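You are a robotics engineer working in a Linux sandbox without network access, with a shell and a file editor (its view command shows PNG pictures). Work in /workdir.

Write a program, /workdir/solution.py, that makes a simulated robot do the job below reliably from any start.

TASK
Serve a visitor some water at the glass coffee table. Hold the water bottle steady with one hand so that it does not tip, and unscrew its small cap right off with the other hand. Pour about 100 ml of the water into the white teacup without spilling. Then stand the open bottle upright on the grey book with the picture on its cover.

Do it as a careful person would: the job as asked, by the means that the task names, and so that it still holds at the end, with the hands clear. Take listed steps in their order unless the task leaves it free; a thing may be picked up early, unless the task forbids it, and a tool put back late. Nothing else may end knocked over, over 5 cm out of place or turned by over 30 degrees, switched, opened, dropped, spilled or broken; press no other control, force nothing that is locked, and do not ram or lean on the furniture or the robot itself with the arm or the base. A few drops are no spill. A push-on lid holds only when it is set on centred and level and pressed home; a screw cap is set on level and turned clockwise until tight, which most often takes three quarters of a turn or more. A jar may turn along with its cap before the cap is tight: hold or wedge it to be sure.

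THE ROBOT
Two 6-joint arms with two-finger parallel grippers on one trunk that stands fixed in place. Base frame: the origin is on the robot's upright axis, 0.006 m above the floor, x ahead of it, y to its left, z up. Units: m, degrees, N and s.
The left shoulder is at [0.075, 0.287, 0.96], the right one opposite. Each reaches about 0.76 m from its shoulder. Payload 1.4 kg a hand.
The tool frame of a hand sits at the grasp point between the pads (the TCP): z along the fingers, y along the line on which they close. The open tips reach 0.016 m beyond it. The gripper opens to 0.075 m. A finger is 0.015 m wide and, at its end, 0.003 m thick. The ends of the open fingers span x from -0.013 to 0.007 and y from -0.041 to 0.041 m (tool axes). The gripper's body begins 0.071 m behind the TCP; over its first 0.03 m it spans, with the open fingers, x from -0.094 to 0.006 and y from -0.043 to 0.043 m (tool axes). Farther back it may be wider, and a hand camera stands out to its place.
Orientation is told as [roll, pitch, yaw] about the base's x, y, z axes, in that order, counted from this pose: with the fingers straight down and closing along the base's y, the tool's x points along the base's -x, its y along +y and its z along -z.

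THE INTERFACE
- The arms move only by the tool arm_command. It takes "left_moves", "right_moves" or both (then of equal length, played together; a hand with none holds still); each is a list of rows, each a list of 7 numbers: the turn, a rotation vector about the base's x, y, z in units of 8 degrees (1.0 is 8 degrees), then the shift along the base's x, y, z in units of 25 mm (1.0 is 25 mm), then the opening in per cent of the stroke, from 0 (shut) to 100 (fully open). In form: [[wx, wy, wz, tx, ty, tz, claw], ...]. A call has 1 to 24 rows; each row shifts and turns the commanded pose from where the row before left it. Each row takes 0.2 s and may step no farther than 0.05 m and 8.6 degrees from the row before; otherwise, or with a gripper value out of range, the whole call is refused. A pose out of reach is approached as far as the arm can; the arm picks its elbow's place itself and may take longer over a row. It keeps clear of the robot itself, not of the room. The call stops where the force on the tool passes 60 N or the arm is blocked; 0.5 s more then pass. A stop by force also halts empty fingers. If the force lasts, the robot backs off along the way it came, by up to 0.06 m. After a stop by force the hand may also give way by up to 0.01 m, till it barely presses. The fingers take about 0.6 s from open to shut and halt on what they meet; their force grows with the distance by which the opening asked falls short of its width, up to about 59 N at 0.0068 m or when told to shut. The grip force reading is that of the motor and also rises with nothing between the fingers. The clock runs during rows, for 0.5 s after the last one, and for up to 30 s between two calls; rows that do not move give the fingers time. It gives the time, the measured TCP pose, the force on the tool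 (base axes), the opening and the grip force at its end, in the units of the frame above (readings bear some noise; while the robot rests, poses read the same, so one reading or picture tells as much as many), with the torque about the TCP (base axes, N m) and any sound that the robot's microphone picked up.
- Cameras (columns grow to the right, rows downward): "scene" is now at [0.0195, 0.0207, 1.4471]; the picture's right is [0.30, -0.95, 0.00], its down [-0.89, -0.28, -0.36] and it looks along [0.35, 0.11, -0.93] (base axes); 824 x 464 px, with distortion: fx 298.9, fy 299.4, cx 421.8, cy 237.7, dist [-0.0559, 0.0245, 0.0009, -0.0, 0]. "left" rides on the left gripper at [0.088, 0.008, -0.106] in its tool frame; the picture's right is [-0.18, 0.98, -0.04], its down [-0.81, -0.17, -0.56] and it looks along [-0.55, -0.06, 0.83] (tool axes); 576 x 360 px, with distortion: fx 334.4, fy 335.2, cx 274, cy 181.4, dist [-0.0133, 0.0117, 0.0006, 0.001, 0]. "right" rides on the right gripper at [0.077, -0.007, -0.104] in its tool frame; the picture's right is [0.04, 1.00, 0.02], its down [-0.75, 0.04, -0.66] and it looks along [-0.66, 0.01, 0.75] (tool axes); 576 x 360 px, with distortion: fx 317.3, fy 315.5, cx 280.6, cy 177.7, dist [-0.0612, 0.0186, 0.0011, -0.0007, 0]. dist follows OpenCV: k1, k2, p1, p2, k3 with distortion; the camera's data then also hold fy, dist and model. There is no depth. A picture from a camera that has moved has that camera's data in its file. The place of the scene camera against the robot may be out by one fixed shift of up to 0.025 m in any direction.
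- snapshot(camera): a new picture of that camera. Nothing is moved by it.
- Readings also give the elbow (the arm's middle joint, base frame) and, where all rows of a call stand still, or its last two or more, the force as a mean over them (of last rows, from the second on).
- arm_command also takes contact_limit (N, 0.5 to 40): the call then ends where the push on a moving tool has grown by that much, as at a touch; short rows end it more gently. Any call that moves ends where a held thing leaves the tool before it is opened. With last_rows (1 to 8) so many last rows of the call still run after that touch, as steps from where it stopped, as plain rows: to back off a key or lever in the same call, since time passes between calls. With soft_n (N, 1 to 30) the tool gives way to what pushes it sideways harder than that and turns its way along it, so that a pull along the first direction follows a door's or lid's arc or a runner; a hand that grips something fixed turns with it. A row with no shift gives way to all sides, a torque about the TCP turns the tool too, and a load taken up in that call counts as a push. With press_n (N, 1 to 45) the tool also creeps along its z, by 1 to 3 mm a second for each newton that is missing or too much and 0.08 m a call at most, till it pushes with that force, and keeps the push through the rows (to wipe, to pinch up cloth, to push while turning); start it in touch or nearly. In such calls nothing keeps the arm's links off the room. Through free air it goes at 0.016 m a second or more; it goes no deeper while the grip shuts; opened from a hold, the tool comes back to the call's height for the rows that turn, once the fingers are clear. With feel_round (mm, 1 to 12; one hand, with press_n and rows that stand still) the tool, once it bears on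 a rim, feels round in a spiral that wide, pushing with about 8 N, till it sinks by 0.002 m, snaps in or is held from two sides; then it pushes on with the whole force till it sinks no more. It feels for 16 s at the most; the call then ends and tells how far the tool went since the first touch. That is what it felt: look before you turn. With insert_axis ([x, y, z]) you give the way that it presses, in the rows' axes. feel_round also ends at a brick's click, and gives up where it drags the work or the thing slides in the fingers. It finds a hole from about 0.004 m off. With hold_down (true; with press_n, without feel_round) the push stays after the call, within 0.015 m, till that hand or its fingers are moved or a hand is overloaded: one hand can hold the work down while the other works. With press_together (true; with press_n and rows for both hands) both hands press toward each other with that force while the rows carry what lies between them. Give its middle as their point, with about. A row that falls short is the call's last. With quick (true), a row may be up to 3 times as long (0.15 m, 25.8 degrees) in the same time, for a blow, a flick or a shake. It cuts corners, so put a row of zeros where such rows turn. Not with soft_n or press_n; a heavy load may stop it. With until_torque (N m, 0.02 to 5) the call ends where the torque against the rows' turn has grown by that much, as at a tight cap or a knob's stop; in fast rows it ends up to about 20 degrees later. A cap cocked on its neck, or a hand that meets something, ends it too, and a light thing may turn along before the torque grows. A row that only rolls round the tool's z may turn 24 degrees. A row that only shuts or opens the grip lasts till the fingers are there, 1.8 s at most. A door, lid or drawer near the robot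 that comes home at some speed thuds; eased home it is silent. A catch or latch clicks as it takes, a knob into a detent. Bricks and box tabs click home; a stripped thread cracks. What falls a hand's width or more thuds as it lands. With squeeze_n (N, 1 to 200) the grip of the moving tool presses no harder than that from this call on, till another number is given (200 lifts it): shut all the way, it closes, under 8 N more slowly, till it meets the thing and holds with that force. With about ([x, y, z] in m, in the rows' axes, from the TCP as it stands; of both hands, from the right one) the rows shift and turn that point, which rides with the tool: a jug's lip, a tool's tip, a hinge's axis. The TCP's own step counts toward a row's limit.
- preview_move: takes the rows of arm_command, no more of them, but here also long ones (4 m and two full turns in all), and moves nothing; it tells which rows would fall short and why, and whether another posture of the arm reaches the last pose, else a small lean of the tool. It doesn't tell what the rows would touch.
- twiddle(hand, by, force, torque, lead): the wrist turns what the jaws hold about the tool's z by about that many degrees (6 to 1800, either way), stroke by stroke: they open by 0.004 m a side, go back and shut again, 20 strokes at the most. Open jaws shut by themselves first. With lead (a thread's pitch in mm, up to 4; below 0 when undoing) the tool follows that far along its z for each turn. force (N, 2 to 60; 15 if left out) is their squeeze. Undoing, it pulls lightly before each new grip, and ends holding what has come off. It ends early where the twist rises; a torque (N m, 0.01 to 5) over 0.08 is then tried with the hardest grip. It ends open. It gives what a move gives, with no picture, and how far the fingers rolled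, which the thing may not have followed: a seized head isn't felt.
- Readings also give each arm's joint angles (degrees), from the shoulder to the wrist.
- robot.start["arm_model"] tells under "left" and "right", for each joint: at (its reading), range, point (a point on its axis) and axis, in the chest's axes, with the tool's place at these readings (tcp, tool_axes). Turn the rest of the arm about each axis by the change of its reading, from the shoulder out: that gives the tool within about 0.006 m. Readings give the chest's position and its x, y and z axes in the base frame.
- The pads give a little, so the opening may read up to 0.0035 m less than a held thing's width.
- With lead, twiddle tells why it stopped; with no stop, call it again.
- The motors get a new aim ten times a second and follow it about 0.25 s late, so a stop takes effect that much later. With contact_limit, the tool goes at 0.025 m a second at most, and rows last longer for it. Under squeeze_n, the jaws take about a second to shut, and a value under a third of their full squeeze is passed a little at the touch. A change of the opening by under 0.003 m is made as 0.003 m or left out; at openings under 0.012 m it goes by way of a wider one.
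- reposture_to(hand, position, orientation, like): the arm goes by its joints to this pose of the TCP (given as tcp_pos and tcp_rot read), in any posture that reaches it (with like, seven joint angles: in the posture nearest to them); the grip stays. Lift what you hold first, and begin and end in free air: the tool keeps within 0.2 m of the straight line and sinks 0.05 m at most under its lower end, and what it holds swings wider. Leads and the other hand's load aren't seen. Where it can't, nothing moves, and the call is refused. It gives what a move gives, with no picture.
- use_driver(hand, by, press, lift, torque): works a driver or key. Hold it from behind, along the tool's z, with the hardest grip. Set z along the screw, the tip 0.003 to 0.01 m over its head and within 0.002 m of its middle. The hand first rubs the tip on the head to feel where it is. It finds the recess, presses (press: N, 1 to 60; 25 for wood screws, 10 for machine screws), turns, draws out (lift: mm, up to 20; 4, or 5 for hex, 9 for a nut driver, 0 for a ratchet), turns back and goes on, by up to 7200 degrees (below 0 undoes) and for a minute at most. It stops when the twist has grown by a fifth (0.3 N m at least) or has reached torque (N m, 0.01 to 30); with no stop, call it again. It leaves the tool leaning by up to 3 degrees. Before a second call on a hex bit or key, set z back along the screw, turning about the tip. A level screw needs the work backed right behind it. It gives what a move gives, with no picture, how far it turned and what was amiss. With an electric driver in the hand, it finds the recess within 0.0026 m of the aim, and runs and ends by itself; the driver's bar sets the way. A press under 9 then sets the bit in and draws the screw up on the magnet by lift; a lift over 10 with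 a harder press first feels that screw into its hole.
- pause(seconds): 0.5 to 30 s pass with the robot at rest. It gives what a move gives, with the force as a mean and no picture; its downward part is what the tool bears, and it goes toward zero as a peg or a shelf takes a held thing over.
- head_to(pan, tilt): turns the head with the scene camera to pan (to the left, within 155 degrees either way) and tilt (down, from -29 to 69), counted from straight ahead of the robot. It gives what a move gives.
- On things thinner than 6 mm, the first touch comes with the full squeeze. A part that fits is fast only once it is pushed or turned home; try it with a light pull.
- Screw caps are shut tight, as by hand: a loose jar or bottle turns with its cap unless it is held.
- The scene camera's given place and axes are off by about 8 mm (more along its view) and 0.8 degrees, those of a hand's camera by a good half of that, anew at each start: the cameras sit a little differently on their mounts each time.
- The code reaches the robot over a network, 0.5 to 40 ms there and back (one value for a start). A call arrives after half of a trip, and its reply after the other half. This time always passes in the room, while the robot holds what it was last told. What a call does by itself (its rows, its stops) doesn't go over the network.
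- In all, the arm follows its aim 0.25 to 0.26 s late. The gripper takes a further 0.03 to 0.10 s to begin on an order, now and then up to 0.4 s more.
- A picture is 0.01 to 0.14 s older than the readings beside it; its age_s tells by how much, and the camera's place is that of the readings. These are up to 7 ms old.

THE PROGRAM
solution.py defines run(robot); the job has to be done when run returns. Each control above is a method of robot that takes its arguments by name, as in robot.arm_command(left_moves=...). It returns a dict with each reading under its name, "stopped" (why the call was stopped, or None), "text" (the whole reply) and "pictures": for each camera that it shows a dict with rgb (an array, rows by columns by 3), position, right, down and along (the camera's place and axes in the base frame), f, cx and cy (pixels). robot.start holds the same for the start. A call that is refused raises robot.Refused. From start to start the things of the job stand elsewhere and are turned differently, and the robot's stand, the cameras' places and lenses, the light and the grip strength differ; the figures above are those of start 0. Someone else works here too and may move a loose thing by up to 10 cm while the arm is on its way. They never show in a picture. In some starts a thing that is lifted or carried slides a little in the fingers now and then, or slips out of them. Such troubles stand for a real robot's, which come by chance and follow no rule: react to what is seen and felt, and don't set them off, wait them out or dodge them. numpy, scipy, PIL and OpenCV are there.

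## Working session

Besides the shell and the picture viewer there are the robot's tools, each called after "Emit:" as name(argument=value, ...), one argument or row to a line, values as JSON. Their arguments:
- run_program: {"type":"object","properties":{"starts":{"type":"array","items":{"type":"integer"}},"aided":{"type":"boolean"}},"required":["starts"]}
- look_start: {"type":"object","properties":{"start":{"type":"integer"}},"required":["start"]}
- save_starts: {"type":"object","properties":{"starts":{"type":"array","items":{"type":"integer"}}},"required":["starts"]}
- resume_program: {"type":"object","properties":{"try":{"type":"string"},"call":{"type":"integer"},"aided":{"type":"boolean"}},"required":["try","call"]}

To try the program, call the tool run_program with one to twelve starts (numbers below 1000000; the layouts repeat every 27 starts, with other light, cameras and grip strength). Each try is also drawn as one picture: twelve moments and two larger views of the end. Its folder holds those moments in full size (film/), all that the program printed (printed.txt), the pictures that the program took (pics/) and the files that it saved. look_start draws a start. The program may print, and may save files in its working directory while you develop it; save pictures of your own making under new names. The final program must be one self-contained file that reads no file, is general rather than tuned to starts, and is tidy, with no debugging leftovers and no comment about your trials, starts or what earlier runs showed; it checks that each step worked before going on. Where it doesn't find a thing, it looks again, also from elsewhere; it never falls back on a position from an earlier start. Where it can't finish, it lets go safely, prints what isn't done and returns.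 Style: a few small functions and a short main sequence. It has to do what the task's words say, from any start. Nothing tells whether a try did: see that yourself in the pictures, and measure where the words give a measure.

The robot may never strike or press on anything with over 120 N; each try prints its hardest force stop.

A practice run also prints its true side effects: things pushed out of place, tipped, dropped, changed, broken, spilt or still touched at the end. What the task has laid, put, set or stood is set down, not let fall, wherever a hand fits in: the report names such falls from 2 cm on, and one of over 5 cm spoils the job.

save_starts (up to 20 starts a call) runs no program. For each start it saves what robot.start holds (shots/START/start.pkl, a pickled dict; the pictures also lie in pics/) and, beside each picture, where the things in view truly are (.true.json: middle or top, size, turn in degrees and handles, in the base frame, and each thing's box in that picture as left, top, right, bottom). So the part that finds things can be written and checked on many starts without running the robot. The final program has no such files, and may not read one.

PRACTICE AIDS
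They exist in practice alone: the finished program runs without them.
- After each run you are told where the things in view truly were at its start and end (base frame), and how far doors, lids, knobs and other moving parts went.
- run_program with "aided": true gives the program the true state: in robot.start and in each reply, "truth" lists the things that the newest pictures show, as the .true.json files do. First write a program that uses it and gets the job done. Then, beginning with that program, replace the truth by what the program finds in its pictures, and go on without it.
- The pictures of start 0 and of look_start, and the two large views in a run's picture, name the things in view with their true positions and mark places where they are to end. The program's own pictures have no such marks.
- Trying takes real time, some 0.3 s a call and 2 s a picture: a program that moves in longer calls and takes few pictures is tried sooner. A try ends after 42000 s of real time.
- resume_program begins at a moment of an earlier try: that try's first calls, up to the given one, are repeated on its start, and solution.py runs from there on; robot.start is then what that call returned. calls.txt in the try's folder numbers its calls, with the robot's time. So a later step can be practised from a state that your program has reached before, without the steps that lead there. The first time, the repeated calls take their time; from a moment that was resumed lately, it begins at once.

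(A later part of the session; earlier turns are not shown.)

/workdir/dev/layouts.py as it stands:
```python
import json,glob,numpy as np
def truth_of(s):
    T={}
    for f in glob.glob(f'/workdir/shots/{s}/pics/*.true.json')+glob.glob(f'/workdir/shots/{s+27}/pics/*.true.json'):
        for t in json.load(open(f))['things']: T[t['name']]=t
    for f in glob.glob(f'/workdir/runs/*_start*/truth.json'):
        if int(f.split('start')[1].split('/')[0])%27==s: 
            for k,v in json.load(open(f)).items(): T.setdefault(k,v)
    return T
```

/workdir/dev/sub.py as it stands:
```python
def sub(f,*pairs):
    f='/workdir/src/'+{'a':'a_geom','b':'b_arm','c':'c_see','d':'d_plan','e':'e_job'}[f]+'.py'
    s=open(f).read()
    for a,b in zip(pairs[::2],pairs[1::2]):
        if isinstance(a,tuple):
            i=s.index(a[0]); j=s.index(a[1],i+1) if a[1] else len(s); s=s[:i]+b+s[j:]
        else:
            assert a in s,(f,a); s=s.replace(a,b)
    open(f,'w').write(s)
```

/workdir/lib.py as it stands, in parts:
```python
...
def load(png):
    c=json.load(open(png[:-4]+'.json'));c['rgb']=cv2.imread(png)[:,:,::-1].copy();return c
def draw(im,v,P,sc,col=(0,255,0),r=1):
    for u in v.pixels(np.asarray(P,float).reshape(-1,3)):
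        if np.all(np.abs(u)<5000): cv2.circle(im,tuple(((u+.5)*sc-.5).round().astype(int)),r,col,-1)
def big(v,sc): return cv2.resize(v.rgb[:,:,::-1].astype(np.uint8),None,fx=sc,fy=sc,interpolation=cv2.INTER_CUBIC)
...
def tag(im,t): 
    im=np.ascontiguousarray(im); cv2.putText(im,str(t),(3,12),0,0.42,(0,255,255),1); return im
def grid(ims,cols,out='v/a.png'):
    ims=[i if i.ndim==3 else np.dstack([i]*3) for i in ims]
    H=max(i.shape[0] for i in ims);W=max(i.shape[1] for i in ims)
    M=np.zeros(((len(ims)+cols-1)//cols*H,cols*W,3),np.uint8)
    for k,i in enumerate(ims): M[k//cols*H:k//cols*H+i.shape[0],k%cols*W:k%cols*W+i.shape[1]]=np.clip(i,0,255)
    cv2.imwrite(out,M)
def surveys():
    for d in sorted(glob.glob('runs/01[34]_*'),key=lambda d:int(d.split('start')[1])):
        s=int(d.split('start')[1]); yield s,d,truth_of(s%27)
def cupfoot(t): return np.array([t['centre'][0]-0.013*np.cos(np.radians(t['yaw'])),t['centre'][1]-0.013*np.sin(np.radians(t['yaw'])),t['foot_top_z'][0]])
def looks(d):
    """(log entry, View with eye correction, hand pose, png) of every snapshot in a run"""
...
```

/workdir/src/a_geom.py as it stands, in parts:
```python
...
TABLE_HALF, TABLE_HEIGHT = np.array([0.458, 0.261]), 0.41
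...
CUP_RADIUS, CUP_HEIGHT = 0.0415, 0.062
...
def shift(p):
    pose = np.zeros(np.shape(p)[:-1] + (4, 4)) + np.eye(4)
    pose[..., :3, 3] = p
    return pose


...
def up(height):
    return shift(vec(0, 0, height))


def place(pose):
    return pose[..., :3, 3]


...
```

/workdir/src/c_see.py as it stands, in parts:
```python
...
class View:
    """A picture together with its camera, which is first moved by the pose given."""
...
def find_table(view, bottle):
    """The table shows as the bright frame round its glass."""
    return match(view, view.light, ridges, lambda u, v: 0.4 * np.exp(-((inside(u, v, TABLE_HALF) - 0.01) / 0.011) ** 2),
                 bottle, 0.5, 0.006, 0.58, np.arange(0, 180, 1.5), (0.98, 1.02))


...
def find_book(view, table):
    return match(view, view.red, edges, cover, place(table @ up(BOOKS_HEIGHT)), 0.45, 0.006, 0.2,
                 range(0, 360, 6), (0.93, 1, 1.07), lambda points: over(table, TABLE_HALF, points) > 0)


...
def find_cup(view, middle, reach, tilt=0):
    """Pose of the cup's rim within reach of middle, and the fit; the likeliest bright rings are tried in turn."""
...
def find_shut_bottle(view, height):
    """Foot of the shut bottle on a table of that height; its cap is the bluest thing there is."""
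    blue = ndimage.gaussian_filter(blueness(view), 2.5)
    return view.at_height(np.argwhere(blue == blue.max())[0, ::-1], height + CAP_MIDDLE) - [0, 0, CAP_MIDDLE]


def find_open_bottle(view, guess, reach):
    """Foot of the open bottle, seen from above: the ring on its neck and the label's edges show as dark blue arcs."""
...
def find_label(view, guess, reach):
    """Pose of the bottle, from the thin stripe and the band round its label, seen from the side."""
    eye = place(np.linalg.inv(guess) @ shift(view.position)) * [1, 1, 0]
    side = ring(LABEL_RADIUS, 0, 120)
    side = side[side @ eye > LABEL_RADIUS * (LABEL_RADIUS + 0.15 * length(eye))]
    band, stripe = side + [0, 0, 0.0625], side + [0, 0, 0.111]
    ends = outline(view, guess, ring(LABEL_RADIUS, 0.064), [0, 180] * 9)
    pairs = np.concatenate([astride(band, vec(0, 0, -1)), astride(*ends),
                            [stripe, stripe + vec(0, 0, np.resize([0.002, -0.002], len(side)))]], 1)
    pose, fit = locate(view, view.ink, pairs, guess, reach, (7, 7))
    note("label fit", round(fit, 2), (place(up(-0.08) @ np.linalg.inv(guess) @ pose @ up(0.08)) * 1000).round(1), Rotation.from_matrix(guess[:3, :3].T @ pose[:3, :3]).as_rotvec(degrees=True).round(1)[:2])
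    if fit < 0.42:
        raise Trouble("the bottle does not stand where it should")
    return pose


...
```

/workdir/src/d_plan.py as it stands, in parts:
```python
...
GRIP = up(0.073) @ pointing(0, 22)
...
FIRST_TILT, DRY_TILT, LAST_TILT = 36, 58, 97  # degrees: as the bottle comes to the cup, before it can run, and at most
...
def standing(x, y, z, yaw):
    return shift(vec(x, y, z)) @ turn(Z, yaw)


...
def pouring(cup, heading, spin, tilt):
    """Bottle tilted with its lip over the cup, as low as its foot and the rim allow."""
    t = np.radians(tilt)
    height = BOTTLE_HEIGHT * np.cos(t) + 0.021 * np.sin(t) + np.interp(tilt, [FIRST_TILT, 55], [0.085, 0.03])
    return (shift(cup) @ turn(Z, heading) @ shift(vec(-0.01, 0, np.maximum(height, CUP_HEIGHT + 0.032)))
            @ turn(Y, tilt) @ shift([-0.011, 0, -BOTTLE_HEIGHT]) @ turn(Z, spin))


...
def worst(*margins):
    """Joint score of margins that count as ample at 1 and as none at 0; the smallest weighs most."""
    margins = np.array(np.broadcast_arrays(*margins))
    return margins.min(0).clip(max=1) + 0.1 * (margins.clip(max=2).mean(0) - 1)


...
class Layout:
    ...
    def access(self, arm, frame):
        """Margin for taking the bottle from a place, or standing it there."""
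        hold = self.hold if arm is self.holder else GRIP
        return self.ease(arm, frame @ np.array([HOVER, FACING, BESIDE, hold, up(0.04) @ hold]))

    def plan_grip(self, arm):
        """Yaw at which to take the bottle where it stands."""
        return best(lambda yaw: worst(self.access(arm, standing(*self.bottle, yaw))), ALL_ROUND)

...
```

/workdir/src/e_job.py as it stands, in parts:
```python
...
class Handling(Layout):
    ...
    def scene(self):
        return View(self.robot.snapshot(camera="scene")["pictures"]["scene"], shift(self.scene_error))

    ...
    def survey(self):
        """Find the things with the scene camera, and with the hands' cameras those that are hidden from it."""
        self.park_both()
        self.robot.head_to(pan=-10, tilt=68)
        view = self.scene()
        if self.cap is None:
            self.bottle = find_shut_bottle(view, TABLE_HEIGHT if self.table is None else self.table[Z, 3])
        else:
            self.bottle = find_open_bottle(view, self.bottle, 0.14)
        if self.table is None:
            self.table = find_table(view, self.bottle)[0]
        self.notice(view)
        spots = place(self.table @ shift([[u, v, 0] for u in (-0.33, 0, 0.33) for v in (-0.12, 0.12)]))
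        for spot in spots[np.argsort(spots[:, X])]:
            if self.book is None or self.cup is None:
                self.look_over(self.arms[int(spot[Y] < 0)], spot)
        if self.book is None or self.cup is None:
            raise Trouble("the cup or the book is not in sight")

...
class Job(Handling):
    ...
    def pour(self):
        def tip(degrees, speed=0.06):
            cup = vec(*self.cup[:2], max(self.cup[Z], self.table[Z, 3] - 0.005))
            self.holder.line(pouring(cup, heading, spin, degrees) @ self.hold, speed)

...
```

```bash
cd /workdir; ls runs | tail -12; cat runs/028_start24/notes.txt | cut -c1-220 | tail -70; cat runs/028_start24/printed.txt | head -30
```

```text
026_start17
026_start2
026_start23
026_start24
026_start6
027_start6
028_start13
028_start15
028_start17
028_start23
028_start24
028_start6
332 tilt 80.2 68.7722
332 aim 0.49 0.64 [ 11.  15. -16.] [ 0.44  0.58 -0.69]
335 water 0.037 72
335 tilt 80.6 72.9423
335 aim 0.51 0.64 [  7.  10. -11.] [ 0.44  0.58 -0.69]
338 water 0.031 75
338 tilt 80.6 74.8793
338 aim 0.5 0.61 [ 16.  21. -23.] [ 0.44  0.58 -0.68]
341 water 0.032 82
341 tilt 81.0 83.3641
341 aim 0.49 0.61 [  7.   9. -12.] [ 0.44  0.58 -0.68]
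344 water 0.038 87
344 tilt 81.0 87.2526
344 aim 0.5 0.63 [ 12.  15. -17.] [ 0.45  0.58 -0.68]
347 water 0.036 87
347 tilt 81.4 89.592
347 aim 0.51 0.63 [  6.   9. -11.] [ 0.43  0.58 -0.69]
350 water 0.038 94
350 tilt 81.8 95.2838
354 water 0.035 96
354 calm 97.4714
363 hold 0.77 [3.1] [0.5]
363 plan pass the bottle from hand to hand 0.8704 [  0.515   -0.0055 -34.3231   9.0742]
366 hold 0.77 [3.2] [0.6]
389 hold 0.77 [3.5] [1.1]
389 set down [ 0.5236 -0.0088  0.4234] [ 0.0085 -0.0033  0.0023] 1.7162
395 label fit 0.5 [ 9.7  1.8 -2.3] [-2.8  0.3]
397 plan take the bottle 0.9287 [23.1483]
407 book 0.5155 [0.7508 0.109  0.4862]
407 rim fit 0.87 [0.5942 0.1217 0.5032]
410 label fit 0.56 [-17.    0.8  13.6] [0.4 3.1]
413 label fit 0.59 [ 7.5  0.5 -0.9] [0.6 2.2]
418 label fit 0.41 [-2.1 -1.7  0.1] [-1.1 -0.8]
418 TROUBLE standing the bottle on the book the bottle does not stand where it should
424 label fit 0.57 [-5.5 -0.6 -0.7] [0.2 5. ]
432 open bottle 0.5578 [0.01  0.006 0.   ]
432 book 0.8679 [ 0.6548 -0.389   0.4862]
432 rim fit 0.88 [0.5903 0.1209 0.5096]
432 plan take the bottle -1.2614 [31.2157]
432 TROUBLE standing the bottle on the book there is no way to take the bottle
434 open bottle 0.5523 [0. 0. 0.]
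434 book 0.8717 [ 0.6548 -0.389   0.4862]
434 rim fit 0.88 [0.5903 0.1209 0.5096]
434 plan take the bottle -1.2614 [31.2148]
434 TROUBLE standing the bottle on the book there is no way to take the bottle
436 open bottle 0.5455 [0. 0. 0.]
436 book 0.8695 [ 0.6548 -0.389   0.4862]
436 rim fit 0.88 [0.5941 0.1217 0.5031]
436 plan take the bottle -1.2614 [31.2253]
436 TROUBLE standing the bottle on the book there is no way to take the bottle
438 open bottle 0.5689 [0. 0. 0.]
438 book 0.8711 [ 0.6548 -0.389   0.4862]
438 rim fit 0.88 [0.5943 0.1218 0.5029]
438 plan take the bottle -1.2614 [31.2201]
438 TROUBLE standing the bottle on the book there is no way to take the bottle
440 open bottle 0.5326 [0. 0. 0.]
440 book 0.871 [ 0.6548 -0.389   0.4862]
440 rim fit 0.88 [0.5903 0.1209 0.5096]
440 plan take the bottle -1.2614 [31.2185]
440 TROUBLE standing the bottle on the book there is no way to take the bottle
442 open bottle 0.5508 [-0.002 -0.002  0.   ]
442 book 0.8694 [ 0.6548 -0.389   0.4862]
442 rim fit 0.88 [0.5942 0.1217 0.5032]
442 plan take the bottle -1.1526 [31.1487]
442 TROUBLE standing the bottle on the book there is no way to take the bottle
444 open bottle 0.5789 [0.002 0.002 0.   ]
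444 book 0.87 [ 0.6548 -0.389   0.4862]
444 rim fit 0.88 [0.5903 0.1209 0.5096]
444 plan take the bottle -1.2614 [31.2162]
444 TROUBLE standing the bottle on the book there is no way to take the bottle
Trouble while standing the bottle on the book: the bottle does not stand where it should
Trouble while standing the bottle on the book: there is no way to take the bottle
Trouble while standing the bottle on the book: there is no way to take the bottle
Trouble while standing the bottle on the book: there is no way to take the bottle
Trouble while standing the bottle on the book: there is no way to take the bottle
Trouble while standing the bottle on the book: there is no way to take the bottle
Trouble while standing the bottle on the book: there is no way to take the bottle
Trouble while standing the bottle on the book: there is no way to take the bottle
The cup holds about 97 ml. Not done: standing the bottle on the book
```

```bash
cd /workdir && cat lib.py t15.py t20.py t8.py t14.py dev/show.py; grep -n "aim\|tilt\|calm\|hold\|plan pour" runs/028_start13/notes.txt | cut -c1-160
```

```text
import json,glob,sys,os,pickle,time
for _f in sorted(glob.glob('/workdir/src/*.py')): exec(compile(open(_f).read(),_f,'exec'))
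exec(open('/workdir/dev/layouts.py').read())
np.set_printoptions(precision=4, suppress=True, linewidth=170)
def load(png):
    c=json.load(open(png[:-4]+'.json'));c['rgb']=cv2.imread(png)[:,:,::-1].copy();return c
def draw(im,v,P,sc,col=(0,255,0),r=1):
    for u in v.pixels(np.asarray(P,float).reshape(-1,3)):
        if np.all(np.abs(u)<5000): cv2.circle(im,tuple(((u+.5)*sc-.5).round().astype(int)),r,col,-1)
def big(v,sc): return cv2.resize(v.rgb[:,:,::-1].astype(np.uint8),None,fx=sc,fy=sc,interpolation=cv2.INTER_CUBIC)
def crop(im,uv,sc,w,h=None):
    h=h or w; return cv2.getRectSubPix(im,(w,h),tuple(float(round(x)) for x in (np.asarray(uv)+.5)*sc))
def tag(im,t): 
    im=np.ascontiguousarray(im); cv2.putText(im,str(t),(3,12),0,0.42,(0,255,255),1); return im
def grid(ims,cols,out='v/a.png'):
    ims=[i if i.ndim==3 else np.dstack([i]*3) for i in ims]
    H=max(i.shape[0] for i in ims);W=max(i.shape[1] for i in ims)
    M=np.zeros(((len(ims)+cols-1)//cols*H,cols*W,3),np.uint8)
    for k,i in enumerate(ims): M[k//cols*H:k//cols*H+i.shape[0],k%cols*W:k%cols*W+i.shape[1]]=np.clip(i,0,255)
    cv2.imwrite(out,M)
def surveys():
    for d in sorted(glob.glob('runs/01[34]_*'),key=lambda d:int(d.split('start')[1])):
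        s=int(d.split('start')[1]); yield s,d,truth_of(s%27)
def cupfoot(t): return np.array([t['centre'][0]-0.013*np.cos(np.radians(t['yaw'])),t['centre'][1]-0.013*np.sin(np.radians(t['yaw'])),t['foot_top_z'][0]])
def looks(d):
    """(log entry, View with eye correction, hand pose, png) of every snapshot in a run"""
    L=pickle.load(open(d+'/log.pkl','rb')); pics=[p for p in sorted(glob.glob(d+'/pics/*.png')) if not os.path.basename(p).startswith('000')]
    snaps=[(i+1,e) for i,e in enumerate(L) if e['call']=='snapshot']; out=[]
    for (i,e),p in zip(snaps,pics):
        c=load(p); e['i']=i; e['png']=p; e['T']={t['name']:t for t in e['reply'].get('truth',[])}
        if e['kw']['camera']=='scene': e['view']=View(c,shift(e['world']['scene_error']) if 'world' in e and e['world']['scene_error'] is not None else np.eye(4))
        else:
            e['gap']=([x['reply'][e['kw']['camera']+'_finger_gap'] for x in L[:i] if 'left_finger_gap' in x['reply']] or [0.075])[-1]
            later=[x for x in L[i:] if x.get('arm')==e['kw']['camera'] and x.get('eye') is not None]
            eye=later[0]['eye'] if later else e['eye']
            e['view']=View(c,shift(e['pose'][:3,:3]@eye[0])) if eye is not None else View(c)
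        out.append(e)
    return out
def read_pose(r,n):
    p=shift(r[n+'_tcp_pos']); p[:3,:3]=Rotation.from_euler('xyz',r[n+'_tcp_rot'],degrees=True).as_matrix()*[-1,1,-1]; return p
def dataset(pat='runs/0[12][0-9]_*'):
    """scene pictures and survey hand views with the true things; (name, view, truth, stack)"""
    for d in sorted(glob.glob(pat)):
        s=int(d.split('start')[1]); T0=truth_of(s%27)
        if d[5:8] in ('013','014'):
            for p in sorted(glob.glob(d+'/pics/*.png'))[5:]: yield p,View(load(p)),T0,['survey']
        elif os.path.exists(d+'/log.pkl') and int(d[5:8])>=17:
            for e in looks(d):
                if e['kw']['camera']=='scene' or 'survey' in e['stack']: yield e['png'],e['view'],{**T0,**e['T']},e['stack']
def watch(d):
    return [e for e in looks(d) if 'pour' in e['stack'] and e['kw']['camera']!='scene' and e['gap']>0.07 and not {'take','survey','let_go'}&set(e['stack'])]
exec(open('lib.py').read())
# true lip place against the cup during the pour
for d in sys.argv[1:]:
    W=[e for e in watch('runs/'+d) if 'fill_cup' in e['stack']]; T0=truth_of(int(d[9:])%27); o=[]
    for e in [W[0],W[len(W)//3],W[-8],W[-1]]:
        g=e['other']@np.linalg.inv(GRIP); t=e['T']['water bottle']; a=np.radians(t['tilt']); h=unit(g[:2,2]); ax=np.r_[h*np.sin(a),np.cos(a)]
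        cup=cupfoot({**T0,**e['T']}['teacup'])+[0,0,CUP_HEIGHT]
        lip=np.array(t['centre'])+0.1065*ax+0.011*np.r_[h*np.cos(a),-np.sin(a)]-cup
        bel=place(g@shift([.011,0,BOTTLE_HEIGHT]))-e['world']['cup']-[0,0,CUP_HEIGHT]
        o.append(f"t{t['tilt']} along {lip[:2]@h*1e3:.0f} aside {np.cross(np.r_[h,0],lip)[2]*1e3:.0f} up {lip[2]*1e3:.0f} (belief {bel[2]*1e3:.0f})")
    print(d,' | '.join(o))
exec(open('lib.py').read())
ims=[]
for d in sys.argv[1:]:
    A=watch('runs/'+d); W=[e for e in A if 'fill_cup' in e['stack']]; T0=truth_of(int(d[9:])%27); o=[]
    V={int(l.split()[0]):float(l.split()[3]) for l in open(f'runs/{d}/notes.txt') if ' tilt ' in l}
    for e in [next(e for e in W if V.get(e['i'],0)>2),W[-1]]:
        t=e['T']['water bottle']; a=np.radians(t['tilt']); o.append(f"t{t['tilt']} up{(t['centre'][2]+0.1065*np.cos(a)-0.011*np.sin(a)-cupfoot({**T0,**e['T']}['teacup'])[2]-CUP_HEIGHT)*1e3:.0f}")
    e=A[-1]; v=e['view']; c=e['world']['cup']+[0,0,.02]; k=length(c-v.position)*4.5
    ims.append(tag(crop(big(v,k),v.pixels(c),k,300),d[1:3]+'_'+d[9:]+' '+' '.join(o)))
grid(ims,4)
exec(open('lib.py').read())
class A: pass
L,R=A(),A(); L.side,R.side,L.other,R.other,L.name,R.name=1,-1,R,L,'L','R'
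L.offset,R.offset=vec(.01,.011,0),vec(.01,-.011,0)
D=pickle.load(open('dev/layouts.pkl','rb'))
def note(*a): pass
def one(s):
    w=Layout(); w.__dict__.update({k:v for k,v in D[s].items() if k!='hold'})
    g=[w.plan_grip(a)[1] for a in (L,R)]; m=(L,R)[int(np.argmax(g))]
    o=f"{s:2} grip{np.round(g,1)} ho{w.plan_handover(L)[1]:.1f}"
    for a in (L,R):
        (x,y,_,yaw,_),sc=w.plan_uncapping(a,a); ip=w.plan_uncapping(a)[1]; b=w.bottle; cr=w.plan_cap_rest(a.other,standing(x,y,b[2],yaw)@GRIP)[1]
        p,ps=w.plan_pour(a); sv=w.plan_side_view(a,p[0],p[1],p[2:])[1] if ps>0 else 0
        o+=f" |{a.name} inpl {ip:.1f} unc {sc:.1f} rest {cr:.1f} pour {ps:.1f} side {sv:.1f} book {w.plan_book(a)[1]:.1f}"
        if max(g)<0.45: o+=f" carry {max(w.plan_carrying(k,vec(x,y,b[2]))[1] for k in (L,R)):.2f}"
    return o
import multiprocessing as mp
with mp.Pool(2) as p: print('\n'.join(p.map(one,[int(a) for a in sys.argv[1:]] or range(27))))
exec(open('lib.py').read())
d=sys.argv[1]; sc=float(sys.argv[2]); idx=list(map(int,sys.argv[3:])); ims=[]
for e in looks(d):
    if e['i'] in idx:
        im=big(e['view'],sc)
        if sc>1: im=crop(im,e['view'].pixels(e['world']['cup']+[0,0,0.08]),sc,400)
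        ims.append(tag(im,f"{e['i']} {e['kw']['camera']} {e['stack'][1:3]}"))
grid(ims,3)
exec(open('/workdir/lib.py').read())
L=pickle.load(open(sys.argv[1]+'/log.pkl','rb')); a,b=(int(sys.argv[2]),int(sys.argv[3])) if len(sys.argv)>2 else (1,len(L))
for i in range(a,min(b,len(L))+1):
    e=L[i-1]; T={t['name']:t for t in e['reply'].get('truth',[])}; o=f"{i} {'/'.join(e['stack'][:3][::-1])} t{e['reply'].get('clock','')}"
    if 'arm' in e and e['call']=='arm_command':
        n=e['arm']; sd=1 if n=='left' else -1; r=e['reply']; p=shift(r[n+'_tcp_pos']); p[:3,:3]=Rotation.from_euler('xyz',r[n+'_tcp_rot'],degrees=True).as_matrix()*[-1,1,-1]
        o+=f" {n[0]} err{(place(p-e['goal'])*1000).round(0).astype(int)} dq{(joints(sd,p)-joints(sd,e['goal'])).round(1)} gap{r[n+'_finger_gap']}"
    if 'water bottle' in T: t=T['water bottle']; o+=f" B{t['centre']} t{t['tilt']} y{t['yaw']:.0f}"
    if 'lid' in T and 'unscrew' in e['stack']: o+=f" L{T['lid']['centre'][2]} y{T['lid']['yaw']:.0f}"
    print(o.replace('  ',' '))
12:37 hold 0.7 [0.3] [0.9]
14:42 hold 0.69 [0.1] [0.3]
15:55 hold 0.68 [0.2] [0.6]
52:195 plan pour into the cup 0.9302 [-24.4884  -5.5826 101.2574  48.9026   0.3753 -65.1332]
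53:200 hold 0.63 [0.7] [0.7]
54:205 hold 0.49 [2.1] [3.2]
61:222 aim 0.98 0.9 [ 8. 22.  7.] [ 0.58  0.73 -0.36]
63:229 aim 0.91 0.96 [-12. -13.  30.] [-0.25  0.72 -0.65]
64:229 aimed [-0.014  -0.0023  0.0187]
66:232 tilt 58 0
67:232 aim 0.91 0.96 [ 1. -8.  9.] [-0.21  0.72 -0.66]
69:235 tilt 59 0
70:235 aim 0.9 0.96 [ 2. -9.  9.] [-0.2   0.72 -0.67]
72:238 tilt 60 0
73:238 aim 0.91 0.96 [  3. -11.  11.] [-0.2   0.71 -0.67]
75:241 tilt 61 0
76:241 aim 0.9 0.96 [  3. -10.   9.] [-0.2   0.71 -0.68]
78:244 tilt 62 0
79:244 aim 0.9 0.96 [  3. -11.  12.] [-0.2   0.71 -0.68]
81:247 tilt 63 0
82:247 aim 0.9 0.96 [  3. -11.  11.] [-0.2   0.7  -0.68]
84:250 tilt 64 0
85:250 aim 0.89 0.96 [  4. -15.  14.] [-0.2   0.7  -0.69]
87:253 tilt 65 0
88:253 aim 0.88 0.96 [  4. -13.  14.] [-0.2   0.69 -0.69]
90:256 tilt 66 0
91:256 aim 0.88 0.96 [  3. -10.  10.] [-0.2   0.69 -0.7 ]
93:259 tilt 67 0
94:259 aim 0.87 0.96 [  3. -12.  12.] [-0.2   0.69 -0.7 ]
96:262 tilt 68 0
97:262 aim 0.88 0.96 [  4. -13.  14.] [-0.19  0.68 -0.7 ]
99:265 tilt 69 0
100:265 aim 0.85 0.96 [  3. -11.  12.] [-0.19  0.68 -0.71]
102:268 tilt 70 0
103:268 aim 0.86 0.96 [  4. -14.  15.] [-0.19  0.67 -0.71]
105:271 tilt 71 0
106:271 aim 0.85 0.95 [  5. -15.  16.] [-0.19  0.67 -0.72]
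108:274 tilt 72 0
109:274 aim 0.85 0.95 [  3. -12.  13.] [-0.19  0.67 -0.72]
111:277 tilt 73 0
112:277 aim 0.78 0.93 [  5. -15.  17.] [-0.19  0.67 -0.72]
114:280 tilt 74 4.0781
115:280 aim 0.81 0.91 [  5. -20.  22.] [-0.19  0.66 -0.73]
117:283 tilt 75 4.0781
118:283 aim 0.77 0.83 [  4. -16.  18.] [-0.19  0.66 -0.73]
120:286 tilt 76 9.3712
121:286 aim 0.79 0.79 [  6. -18.  21.] [-0.18  0.65 -0.74]
123:289 tilt 76 11.0374
124:289 aim 0.79 0.8 [  5. -17.  19.] [-0.18  0.65 -0.74]
126:292 tilt 76.4 21.588
127:292 aim 0.78 0.8 [  5. -17.  20.] [-0.18  0.65 -0.74]
129:295 tilt 76.4 21.588
130:295 aim 0.79 0.8 [  5. -17.  19.] [-0.18  0.65 -0.74]
132:298 tilt 76.8 21.588
133:298 aim 0.77 0.78 [  5. -17.  20.] [-0.18  0.65 -0.74]
135:301 tilt 77.2 30.3927
136:301 aim 0.76 0.74 [  4. -15.  17.] [-0.18  0.65 -0.74]
138:304 tilt 77.2 30.3927
139:304 aim 0.74 0.73 [  4. -14.  16.] [-0.18  0.65 -0.74]
141:307 tilt 77.6 31.0982
142:307 aim 0.72 0.74 [  4. -13.  15.] [-0.18  0.65 -0.74]
144:310 tilt 78.0 36.5061
145:310 aim 0.75 0.68 [  5. -16.  19.] [-0.18  0.64 -0.74]
147:313 tilt 78.0 41.1112
148:313 aim 0.73 0.68 [  6. -20.  23.] [-0.18  0.64 -0.74]
150:316 tilt 78.0 42.709
151:316 aim 0.73 0.67 [  5. -19.  22.] [-0.18  0.64 -0.75]
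153:319 tilt 78.4 46.099
154:319 aim 0.73 0.68 [  5. -16.  19.] [-0.18  0.64 -0.75]
156:322 tilt 78.8 46.099
157:322 aim 0.74 0.69 [  5. -18.  20.] [-0.18  0.64 -0.75]
159:325 tilt 79.2 46.425
160:325 aim 0.72 0.71 [  5. -17.  20.] [-0.18  0.64 -0.75]
162:328 tilt 79.6 55.1975
163:328 aim 0.72 0.72 [  5. -17.  21.] [-0.19  0.64 -0.75]
165:331 tilt 79.6 61.4391
166:331 aim 0.71 0.72 [  5. -17.  21.] [-0.19  0.64 -0.74]
168:334 tilt 79.6 69.5765
169:334 aim 0.7 0.71 [  5. -15.  17.] [-0.19  0.64 -0.75]
171:337 tilt 79.6 72.226
172:337 aim 0.72 0.71 [  4. -16.  19.] [-0.19  0.64 -0.74]
174:340 tilt 80.0 77.6836
175:340 aim 0.7 0.71 [  4. -15.  18.] [-0.19  0.64 -0.74]
177:343 tilt 80.0 78.4195
178:343 aim 0.68 0.68 [  4. -14.  17.] [-0.19  0.64 -0.74]
180:346 tilt 80.4 81.0017
181:346 aim 0.72 0.66 [  5. -17.  19.] [-0.18  0.64 -0.74]
183:349 tilt 80.8 83.5511
184:349 aim 0.71 0.68 [  4. -14.  16.] [-0.18  0.65 -0.74]
186:352 tilt 81.2 86.6812
187:352 aim 0.67 0.66 [  5. -16.  19.] [-0.18  0.64 -0.74]
189:355 tilt 81.6 92.3842
190:355 aim 0.68 0.69 [  4. -14.  17.] [-0.18  0.65 -0.74]
192:358 tilt 81.6 100.2716
194:362 calm 101.4032
195:371 hold 0.48 [2.1] [3.2]
204:380 hold 0.35 [2.2] [4.6]
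206:403 hold 0.39 [0.7] [0.7]
```

```bash
cd /workdir && cat > t21.py <<'E'
exec(open('lib.py').read())
L=pickle.load(open('runs/028_start24/log.pkl','rb'))
for i in (389,395,397,405,406,407,410,413,418,419,424,425,432,433):
    e=L[i-1]; T={t['name']:t for t in e['reply'].get('truth',[])}
    print(i,e['stack'][:3],e['world']['bottle'],place(e['world']['table']),e['world']['cup'],T.get('water bottle',{}).get('centre'),T.get('water bottle',{}).get('foot_top_z'))
E
python t21.py; python dev/show.py runs/028_start24 395 428
```

```text
389 ['look', 'check_hold', 'set_down'] [ 0.4767 -0.0295  0.4212] [ 0.6388 -0.207   0.4212] [0.6212 0.1176 0.4163] [0.528, -0.003, 0.517] [0.408, 0.626]
395 ['look', 'sight', 'let_go'] [ 0.5236 -0.0088  0.4234] [ 0.6388 -0.207   0.4212] [0.6212 0.1176 0.4163] [0.535, -0.006, 0.515] [0.409, 0.622]
397 ['send', 'follow', 'line'] [ 0.5327 -0.0128  0.4211] [ 0.6388 -0.207   0.4212] [0.6212 0.1176 0.4163] [0.535, -0.006, 0.515] [0.409, 0.622]
405 ['send', 'follow', 'travel'] [ 0.5388 -0.0158  0.4211] [ 0.6388 -0.207   0.4212] [0.6212 0.1176 0.4163] [0.535, -0.006, 0.515] [0.409, 0.622]
406 ['look', 'approach', 'take'] [ 0.5388 -0.0158  0.4211] [ 0.6388 -0.207   0.4212] [0.6212 0.1176 0.4163] [0.535, -0.006, 0.515] [0.409, 0.622]
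407 ['scene', 'approach', 'take'] [ 0.5468 -0.0083  0.3799] [ 0.6388 -0.207   0.4212] [0.6212 0.1176 0.4163] [0.535, -0.006, 0.515] [0.409, 0.622]
410 ['look', 'sight', 'approach'] [ 0.5468 -0.0083  0.3799] [ 0.6388 -0.207   0.4212] [0.6068 0.1247 0.4212] [0.535, -0.006, 0.515] [0.409, 0.622]
413 ['look', 'sight', 'approach'] [ 0.5308 -0.0143  0.3935] [ 0.6388 -0.207   0.4212] [0.6068 0.1247 0.4212] [0.535, -0.006, 0.515] [0.409, 0.622]
418 ['look', 'sight', 'approach'] [ 0.5374 -0.0108  0.3926] [ 0.6388 -0.207   0.4212] [0.6068 0.1247 0.4212] [0.535, -0.006, 0.515] [0.409, 0.622]
419 ['send', 'fingers', 'let_go'] [ 0.5374 -0.0108  0.3926] [ 0.6388 -0.207   0.4212] [0.6068 0.1247 0.4212] [0.535, -0.006, 0.515] [0.409, 0.622]
424 ['look', 'sight', 'let_go'] [ 0.5374 -0.0108  0.3926] [ 0.6388 -0.207   0.4212] [0.6068 0.1247 0.4212] [0.535, -0.006, 0.515] [0.409, 0.622]
425 ['send', 'follow', 'line'] [ 0.5326 -0.0135  0.3919] [ 0.6388 -0.207   0.4212] [0.6068 0.1247 0.4212] [0.535, -0.006, 0.515] [0.409, 0.622]
432 ['scene', 'survey', 'stand_on_book'] [ 0.5326 -0.0135  0.3919] [ 0.6388 -0.207   0.4212] [0.6068 0.1247 0.4212] [0.535, -0.006, 0.515] [0.409, 0.622]
433 ['survey', 'stand_on_book'] [ 0.5426 -0.0075  0.3919] [ 0.6388 -0.207   0.4212] [0.6066 0.1247 0.4212] [0.535, -0.006, 0.515] [0.409, 0.622]
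395 let_go/sight/look t B[0.535, -0.006, 0.515] t0 y-107
396 line/follow/send t B[0.535, -0.006, 0.515] t0 y-107
397 line/follow/send t347.5 l err[ 0 4 -3] dq[-0.3 0.4 0.2 -0.4 0.1 -0.2] gap0.0749 B[0.535, -0.006, 0.515] t0 y-107
398 travel/follow/send t B[0.535, -0.006, 0.515] t0 y-107
399 travel/follow/send t353.0 l err[ 287 -111 -122] dq[ 34.7 16.  2.3 -10.2 -0.  -0.1] gap0.0749 B[0.535, -0.006, 0.515] t0 y-107
400 travel/follow/send t B[0.535, -0.006, 0.515] t0 y-107
401 travel/follow/send t355.7 l err[ 0 3 -1] dq[ 0.1 0.7 -0.6 -0.1 0.3 0.2] gap0.0749 B[0.535, -0.006, 0.515] t0 y-107
402 travel/follow/send t B[0.535, -0.006, 0.515] t0 y-107
403 travel/follow/send t361.1 r err[ 115 -253 113] dq[-32.8 -14.6 -3.4 11.  -1.9 -2.2] gap0.0749 B[0.535, -0.006, 0.515] t0 y-107
404 travel/follow/send t B[0.535, -0.006, 0.515] t0 y-107
405 travel/follow/send t363.6 r err[-2 0 0] dq[ 0. -0.2 0.2 0.4 -0.2 0.2] gap0.0749 B[0.535, -0.006, 0.515] t0 y-107
406 take/approach/look t B[0.535, -0.006, 0.515] t0 y-107
407 take/approach/scene t B[0.535, -0.006, 0.515] t0 y-107
408 line/follow/send t B[0.535, -0.006, 0.515] t0 y-107
409 line/follow/send t368.1 r err[1 1 1] dq[ 0.1 -0.3 -0.3 0.9 0.2 -0.1] gap0.0749 B[0.535, -0.006, 0.515] t0 y-107
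410 approach/sight/look t B[0.535, -0.006, 0.515] t0 y-107
411 line/follow/send t B[0.535, -0.006, 0.515] t0 y-107
412 line/follow/send t369.9 r err[0 0 0] dq[ 0. -0.2 0.2 0.2 -0.  0.1] gap0.0749 B[0.535, -0.006, 0.515] t0 y-107
413 approach/sight/look t B[0.535, -0.006, 0.515] t0 y-107
414 line/follow/send t B[0.535, -0.006, 0.515] t0 y-107
415 line/follow/send t371.4 r err[0 3 2] dq[ 0.3 -0.2 0.2 -0.4 0.2 0. ] gap0.0749 B[0.535, -0.006, 0.515] t0 y-107
416 approach/settle/send t B[0.535, -0.006, 0.515] t0 y-107
417 approach/settle/send t372.2 r err[ 0 -1 0] dq[-0.1 0.2 -0.1 -0.3 -0.1 -0.2] gap0.0749 B[0.535, -0.006, 0.515] t0 y-107
418 approach/sight/look t B[0.535, -0.006, 0.515] t0 y-107
419 let_go/fingers/send t373.6 r err[ 0 -1 -1] dq[-0.1 0.3 -0.2 -0.3 -0. -0.1] gap0.0749 B[0.535, -0.006, 0.515] t0 y-107
420 line/follow/send t B[0.535, -0.006, 0.515] t0 y-107
421 line/follow/send t375.0 r err[-3 -3 -4] dq[-0.2 0.2 0.1 0.3 -0.3 -0.2] gap0.0749 B[0.535, -0.006, 0.515] t0 y-107
422 line/follow/send t B[0.535, -0.006, 0.515] t0 y-107
423 line/follow/send t377.3 r err[-1 0 -2] dq[-0.  0.3 -0.1 -0. -0.3 -0. ] gap0.0749 B[0.535, -0.006, 0.515] t0 y-107
424 let_go/sight/look t B[0.535, -0.006, 0.515] t0 y-107
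425 line/follow/send t B[0.535, -0.006, 0.515] t0 y-107
426 line/follow/send t380.2 r err[-2 1 -1] dq[ 0.2 0.1 0.3 -0.5 0.2 0. ] gap0.0749 B[0.535, -0.006, 0.515] t0 y-107
427 travel/follow/send t B[0.535, -0.006, 0.515] t0 y-107
428 travel/follow/send t385.5 r err[ 287 107 -131] dq[ 35.1 17.  3.3 -12.6  2.6  2.8] gap0.0749 B[0.535, -0.006, 0.515] t0 y-107
```

```bash
cd /workdir && cat > t22.py <<'E'
exec(open('lib.py').read())
# read vs true tilt, foot clearance, lip height at first water
for d in sorted(glob.glob('runs/02[3-9]_*')+glob.glob('runs/03*')) if len(sys.argv)<2 else ['runs/'+a for a in sys.argv[1:]]:
    try: L=pickle.load(open(d+'/log.pkl','rb'))
    except Exception: continue
    T0=truth_of(int(d.split('start')[1])%27)
    V={int(l.split()[0]):(float(l.split()[2]),float(l.split()[3])) for l in open(f'{d}/notes.txt') if ' tilt ' in l and len(l.split())==4}
    ks=[k for k in V if V[k][1]>2]
    if not ks: continue
    o=[]
    for k in (min(V),ks[0],ks[-1]):
        e=L[k-1]; T={t['name']:t for t in e['reply'].get('truth',[])}
        if 'water bottle' not in T: continue
        t=T['water bottle']; a=np.radians(t['tilt']); z=cupfoot({**T0,**T}['teacup'])[2]
        g=e['other']@np.linalg.inv(GRIP); rt=np.degrees(np.arccos(g[2,2]))
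        lip=t['centre'][2]+0.1065*np.cos(a)-0.011*np.sin(a)-z-CUP_HEIGHT
        foot=t['centre'][2]-0.1065*np.cos(a)-0.032*np.sin(a)-z
        bf=place(g@shift([.032,0,0]))[2]-e['world']['table'][2,3]
        o.append(f"cmd{V[k][0]:3.0f} rd{rt:3.0f} true{t['tilt']:3.0f} lip{lip*1e3:3.0f} foot{foot*1e3:3.0f}/{(t['foot_top_z'][0]-z)*1e3:3.0f} bel{bf*1e3:3.0f}")
    print(d[5:].ljust(12),' | '.join(o),f"dz{(e['world']['cup'][2]-e['world']['table'][2,3])*1e3:3.0f}")
E
python t22.py
```

```text
025_start0   cmd 58 rd 59 true 56 lip 89 foot 15/  7 bel 35 | cmd 81 rd 84 true 82 lip  6 foot 17/ 10 bel 50 | cmd 84 rd 87 true 85 lip  8 foot 31/ 24 bel 65 dz  0
025_start21  cmd 58 rd 58 true 59 lip 92 foot 27/ 17 bel 30 | cmd 81 rd 81 true 82 lip 24 foot 35/ 24 bel 39 | cmd 83 rd 83 true 84 lip 24 foot 43/ 33 bel 48 dz  0
025_start5   cmd 58 rd 55 true 60 lip 92 foot 29/ 19 bel 29 | cmd 75 rd 71 true 76 lip 39 foot 29/ 17 bel 27 | cmd 81 rd 77 true 82 lip 27 foot 38/ 27 bel 36 dz -0
025_start9   cmd 58 rd 57 true 57 lip104 foot 32/ 22 bel 30 | cmd 73 rd 72 true 72 lip 57 foot 34/ 23 bel 29 | cmd 81 rd 80 true 80 lip 40 foot 44/ 32 bel 38 dz -0
026_start0   cmd 58 rd 59 true 56 lip101 foot 27/ 20 bel 47 | cmd 83 rd 84 true 81 lip 30 foot 38/ 30 bel 65 | cmd 86 rd 87 true 84 lip 31 foot 50/ 44 bel 79 dz 11
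026_start2   cmd 58 rd 58 true 60 lip 97 foot 34/ 24 bel 33 | cmd 82 rd 82 true 83 lip 35 foot 50/ 40 bel 47 | cmd 84 rd 85 true 86 lip 35 foot 62/ 52 bel 59 dz  5
026_start23  cmd 58 rd 59 true 55 lip 98 foot 21/ 18 bel 30 | cmd 85 rd 85 true 81 lip 28 foot 36/ 32 bel 50 | cmd 87 rd 87 true 83 lip 30 foot 45/ 42 bel 60 dz -5
026_start24  cmd 58 rd 55 true 57 lip103 foot 31/ 21 bel 32 | cmd 72 rd 68 true 71 lip 59 foot 32/ 20 bel 31 | cmd 81 rd 77 true 80 lip 38 foot 42/ 30 bel 41 dz -2
028_start13  cmd 58 rd 56 true 57 lip117 foot 45/ 36 bel 22 | cmd 74 rd 72 true 73 lip 70 foot 49/ 39 bel 21 | cmd 82 rd 80 true 81 lip 57 foot 65/ 54 bel 34 dz-22
028_start15  cmd 58 rd 58 true 59 lip101 foot 36/ 25 bel 34 | cmd 81 rd 81 true 82 lip 29 foot 40/ 28 bel 39 | cmd 84 rd 84 true 85 lip 33 foot 56/ 43 bel 54 dz -1
028_start17  cmd 58 rd 59 true 55 lip 96 foot 19/  9 bel 30 | cmd 82 rd 82 true 79 lip 35 foot 35/ 23 bel 51 | cmd 86 rd 87 true 83 lip 36 foot 51/ 40 bel 68 dz  6
028_start23  cmd 58 rd 55 true 55 lip113 foot 36/ 33 bel 29 | cmd 85 rd 82 true 82 lip 42 foot 53/ 50 bel 50 | cmd 87 rd 84 true 84 lip 44 foot 63/ 61 bel 60 dz-17
028_start24  cmd 58 rd 56 true 56 lip101 foot 27/ 18 bel 32 | cmd 75 rd 73 true 73 lip 48 foot 27/ 17 bel 31 | cmd 82 rd 80 true 80 lip 34 foot 38/ 27 bel 42 dz -5
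028_start6   cmd 58 rd 61 true 61 lip 97 foot 37/ 36 bel 41 | cmd 75 rd 77 true 77 lip 42 foot 36/ 34 bel 41 | cmd 79 rd 81 true 81 lip 31 foot 39/ 38 bel 45 dz  8
```

```bash
cd /workdir && cat > /tmp/e.py <<'E'
exec(open('dev/sub.py').read())
sub('d','np.interp(tilt, [FIRST_TILT, 55], [0.085, 0.03])','np.interp(tilt, [FIRST_TILT, 55, 68], [0.085, 0.032, 0.02])',
 'CUP_HEIGHT + 0.032','CUP_HEIGHT + 0.026',
 'worst(self.access(arm, standing(*self.bottle, yaw)))','worst(self.access(arm, standing(*self.bottle[:2], self.table[Z, 3], yaw)))')
sub('e','self.table[Z, 3] - 0.005))','self.table[Z, 3] - 0.025))',
 'self.bottle = find_open_bottle(view, self.bottle, 0.14)','self.bottle = find_open_bottle(view, self.bottle, 0.14)')
sub('c','if fit < 0.42:','if fit < 0.33:')
E
python /tmp/e.py; cat dev/layouts.py; grep -n "book" runs/026_start2/notes.txt; grep -c look_over runs/02[3-8]*/notes.txt | head -0; cat > t23.py <<'E'
exec(open('lib.py').read())
def note(*a): pass
for s,d,T in surveys():
    ps=sorted(glob.glob(d+'/pics/*scene.png')); v=View(load(ps[-1]))
    b=find_shut_bottle(v,TABLE_HEIGHT); tb=find_table(v,b)[0]; bk,sc,f=find_book(v,tb); rim,cf=find_cup(v,place(tb@up(CUP_HEIGHT)),0.53)
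    tn=[k for k in T if 'book' in k and 'black' not in k][0]
    print(s,len(ps),'book',np.round(T[tn]['centre'][:2],2),round(float(f),2),((place(bk)[:2]-T[tn]['centre'][:2])*1e3).round(),'cup',round(float(cf),2),((place(rim)-cupfoot(T['teacup']))[:2]*1e3).round())
E
python t23.py
```

```text
import json,glob,numpy as np
def truth_of(s):
    T={}
    for f in glob.glob(f'/workdir/shots/{s}/pics/*.true.json')+glob.glob(f'/workdir/shots/{s+27}/pics/*.true.json'):
        for t in json.load(open(f))['things']: T[t['name']]=t
    for f in glob.glob(f'/workdir/runs/*_start*/truth.json'):
        if int(f.split('start')[1].split('/')[0])%27==s: 
            for k,v in json.load(open(f)).items(): T.setdefault(k,v)
    return T
1:7 book 0.4764 [ 0.0933 -0.6996  0.475 ]
3:9 book 0.5559 [ 0.0453 -0.5436  0.475 ]
7:12 book 0.6555 [ 0.0453 -0.5436  0.475 ]
16:46 book 0.475 [ 0.0933 -0.6996  0.475 ]
40:108 book 0.4834 [ 0.0893 -0.6976  0.4706]
180:240 book 0.4003 [ 0.3533 -0.0916  0.4706]
188:257 book 0.507 [ 0.3413 -0.4816  0.472 ]
190:257 plan reach the book 0.5092 [ -0.0612  -0.0236 -35.2221]
191:260 book 0.5431 [ 0.0113 -0.7096  0.472 ]
193:260 plan reach the book 0.5092 [ -0.0612  -0.0236 -35.2221]
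198:278 book 0.4642 [ 0.0893 -0.6976  0.472 ]
0 4 book [ 0.36 -0.37] 0.75 [  3. -21.] cup 0.41 [-332. -240.]
1 4 book [ 0.52 -0.21] 0.87 [-18.   4.] cup 0.76 [-17.   2.]
2 4 book [ 0.06 -0.54] 0.45 [134. -94.] cup 0.9 [-4.  7.]
3 4 book [ 0.61 -0.09] 0.9 [-9. -2.] cup 0.94 [-9. -3.]
4 4 book [ 0.5  -0.33] 0.83 [ 10. -26.] cup 0.89 [ -9. -29.]
5 4 book [ 0.37 -0.32] 0.9 [-13.   4.] cup 0.82 [-25.  -9.]
6 4 book [ 0.59 -0.03] 0.91 [ 10. -23.] cup 0.79 [ -3. -27.]
7 4 book [ 0.6  -0.31] 0.74 [2. 2.] cup 0.94 [-14.   0.]
8 4 book [ 0.59 -0.48] 0.92 [12.  9.] cup 0.94 [-4. 14.]
9 4 book [ 0.55 -0.45] 0.76 [-15. -30.] cup 0.92 [-21. -30.]
10 4 book [ 0.47 -0.33] 0.68 [19. 12.] cup 0.92 [ 8. 11.]
12 4 book [ 0.56 -0.23] 0.89 [ 23. -14.] cup 0.9 [ 10. -15.]
13 4 book [ 0.59 -0.13] 0.87 [8. 5.] cup 0.97 [-9. -1.]
14 4 book [ 0.51 -0.51] 0.83 [-14. -12.] cup 0.93 [-20. -13.]
15 4 book [ 0.69 -0.28] 0.93 [16. -3.] cup 0.92 [12. -4.]
16 4 book [ 0.65 -0.38] 0.82 [22. -5.] cup 0.88 [-7. -7.]
17 4 book [0.36 0.17] 0.87 [-3.  1.] cup 0.93 [-10.   1.]
21 4 book [ 0.6 -0.3] 0.79 [-22. -14.] cup 0.96 [-12. -20.]
22 4 book [ 0.45 -0.32] 0.86 [-21.  17.] cup 0.4 [ 5. 36.]
23 4 book [ 0.51 -0.52] 0.85 [ -6. -36.] cup 0.85 [-26. -29.]
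24 4 book [ 0.65 -0.38] 0.88 [17. -3.] cup 0.93 [1. 2.]
25 4 book [ 0.5  -0.53] 0.86 [-2.  9.] cup 0.9 [-18.  14.]
```

```bash
cd /workdir && cat > t24.py <<'E'
exec(open('lib.py').read())
ims=[]
T=truth_of(2); print({k:(v['centre'],v.get('yaw')) for k,v in T.items()})
for e in looks('runs/026_start2'):
    if e['i'] in (7,9,12,278):
        v=e['view']; im=big(v,1)
        if e['world']['table'] is not None:
            tb=e['world']['table']; P=[(u*TABLE_HALF[0],w*TABLE_HALF[1],0) for u in np.linspace(-1,1,60) for w in (-1,1)]+[(u*TABLE_HALF[0],w*TABLE_HALF[1],0) for w in np.linspace(-1,1,40) for u in (-1,1)]
            draw(im,v,place(tb@shift(P)),1)
        ims.append(tag(im,e['i']))
grid(ims,2)
E
python t24.py; ls runs/026_start2; tail -5 runs/026_start2/notes.txt
```

```text
{'water bottle': ([0.286, -0.32, 0.512], -156.0), 'teacup': ([0.353, 0.0, 0.437], 111.0), 'lid': ([0.286, -0.32, 0.616], -156.0), 'grey design book cover': ([0.06, -0.54, 0.473], None), 'glass coffee table': ([0.194, -0.408, 0.204], -136.0), 'grey design book': ([0.061, -0.542, 0.461], 39.0), 'black photo book cover': ([0.07, -0.556, 0.447], None), 'black photo book': ([0.071, -0.558, 0.427], 43.0)}
calls.txt
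film
film.png
log.pkl
notes.txt
pics
printed.txt
solution.py
271 set down [ 0.0124 -0.6083  0.4797] [ 0.0008 -0.0082  0.0077] 1.6498
275 label fit 0.7 [-1.5  4.6 -0.9] [-2.7  5. ]
278 book 0.4642 [ 0.0893 -0.6976  0.472 ]
278 rim fit 0.85 [ 0.3478 -0.0089  0.489 ]
278 open bottle 0.2944 [0.008 0.    0.   ]
```

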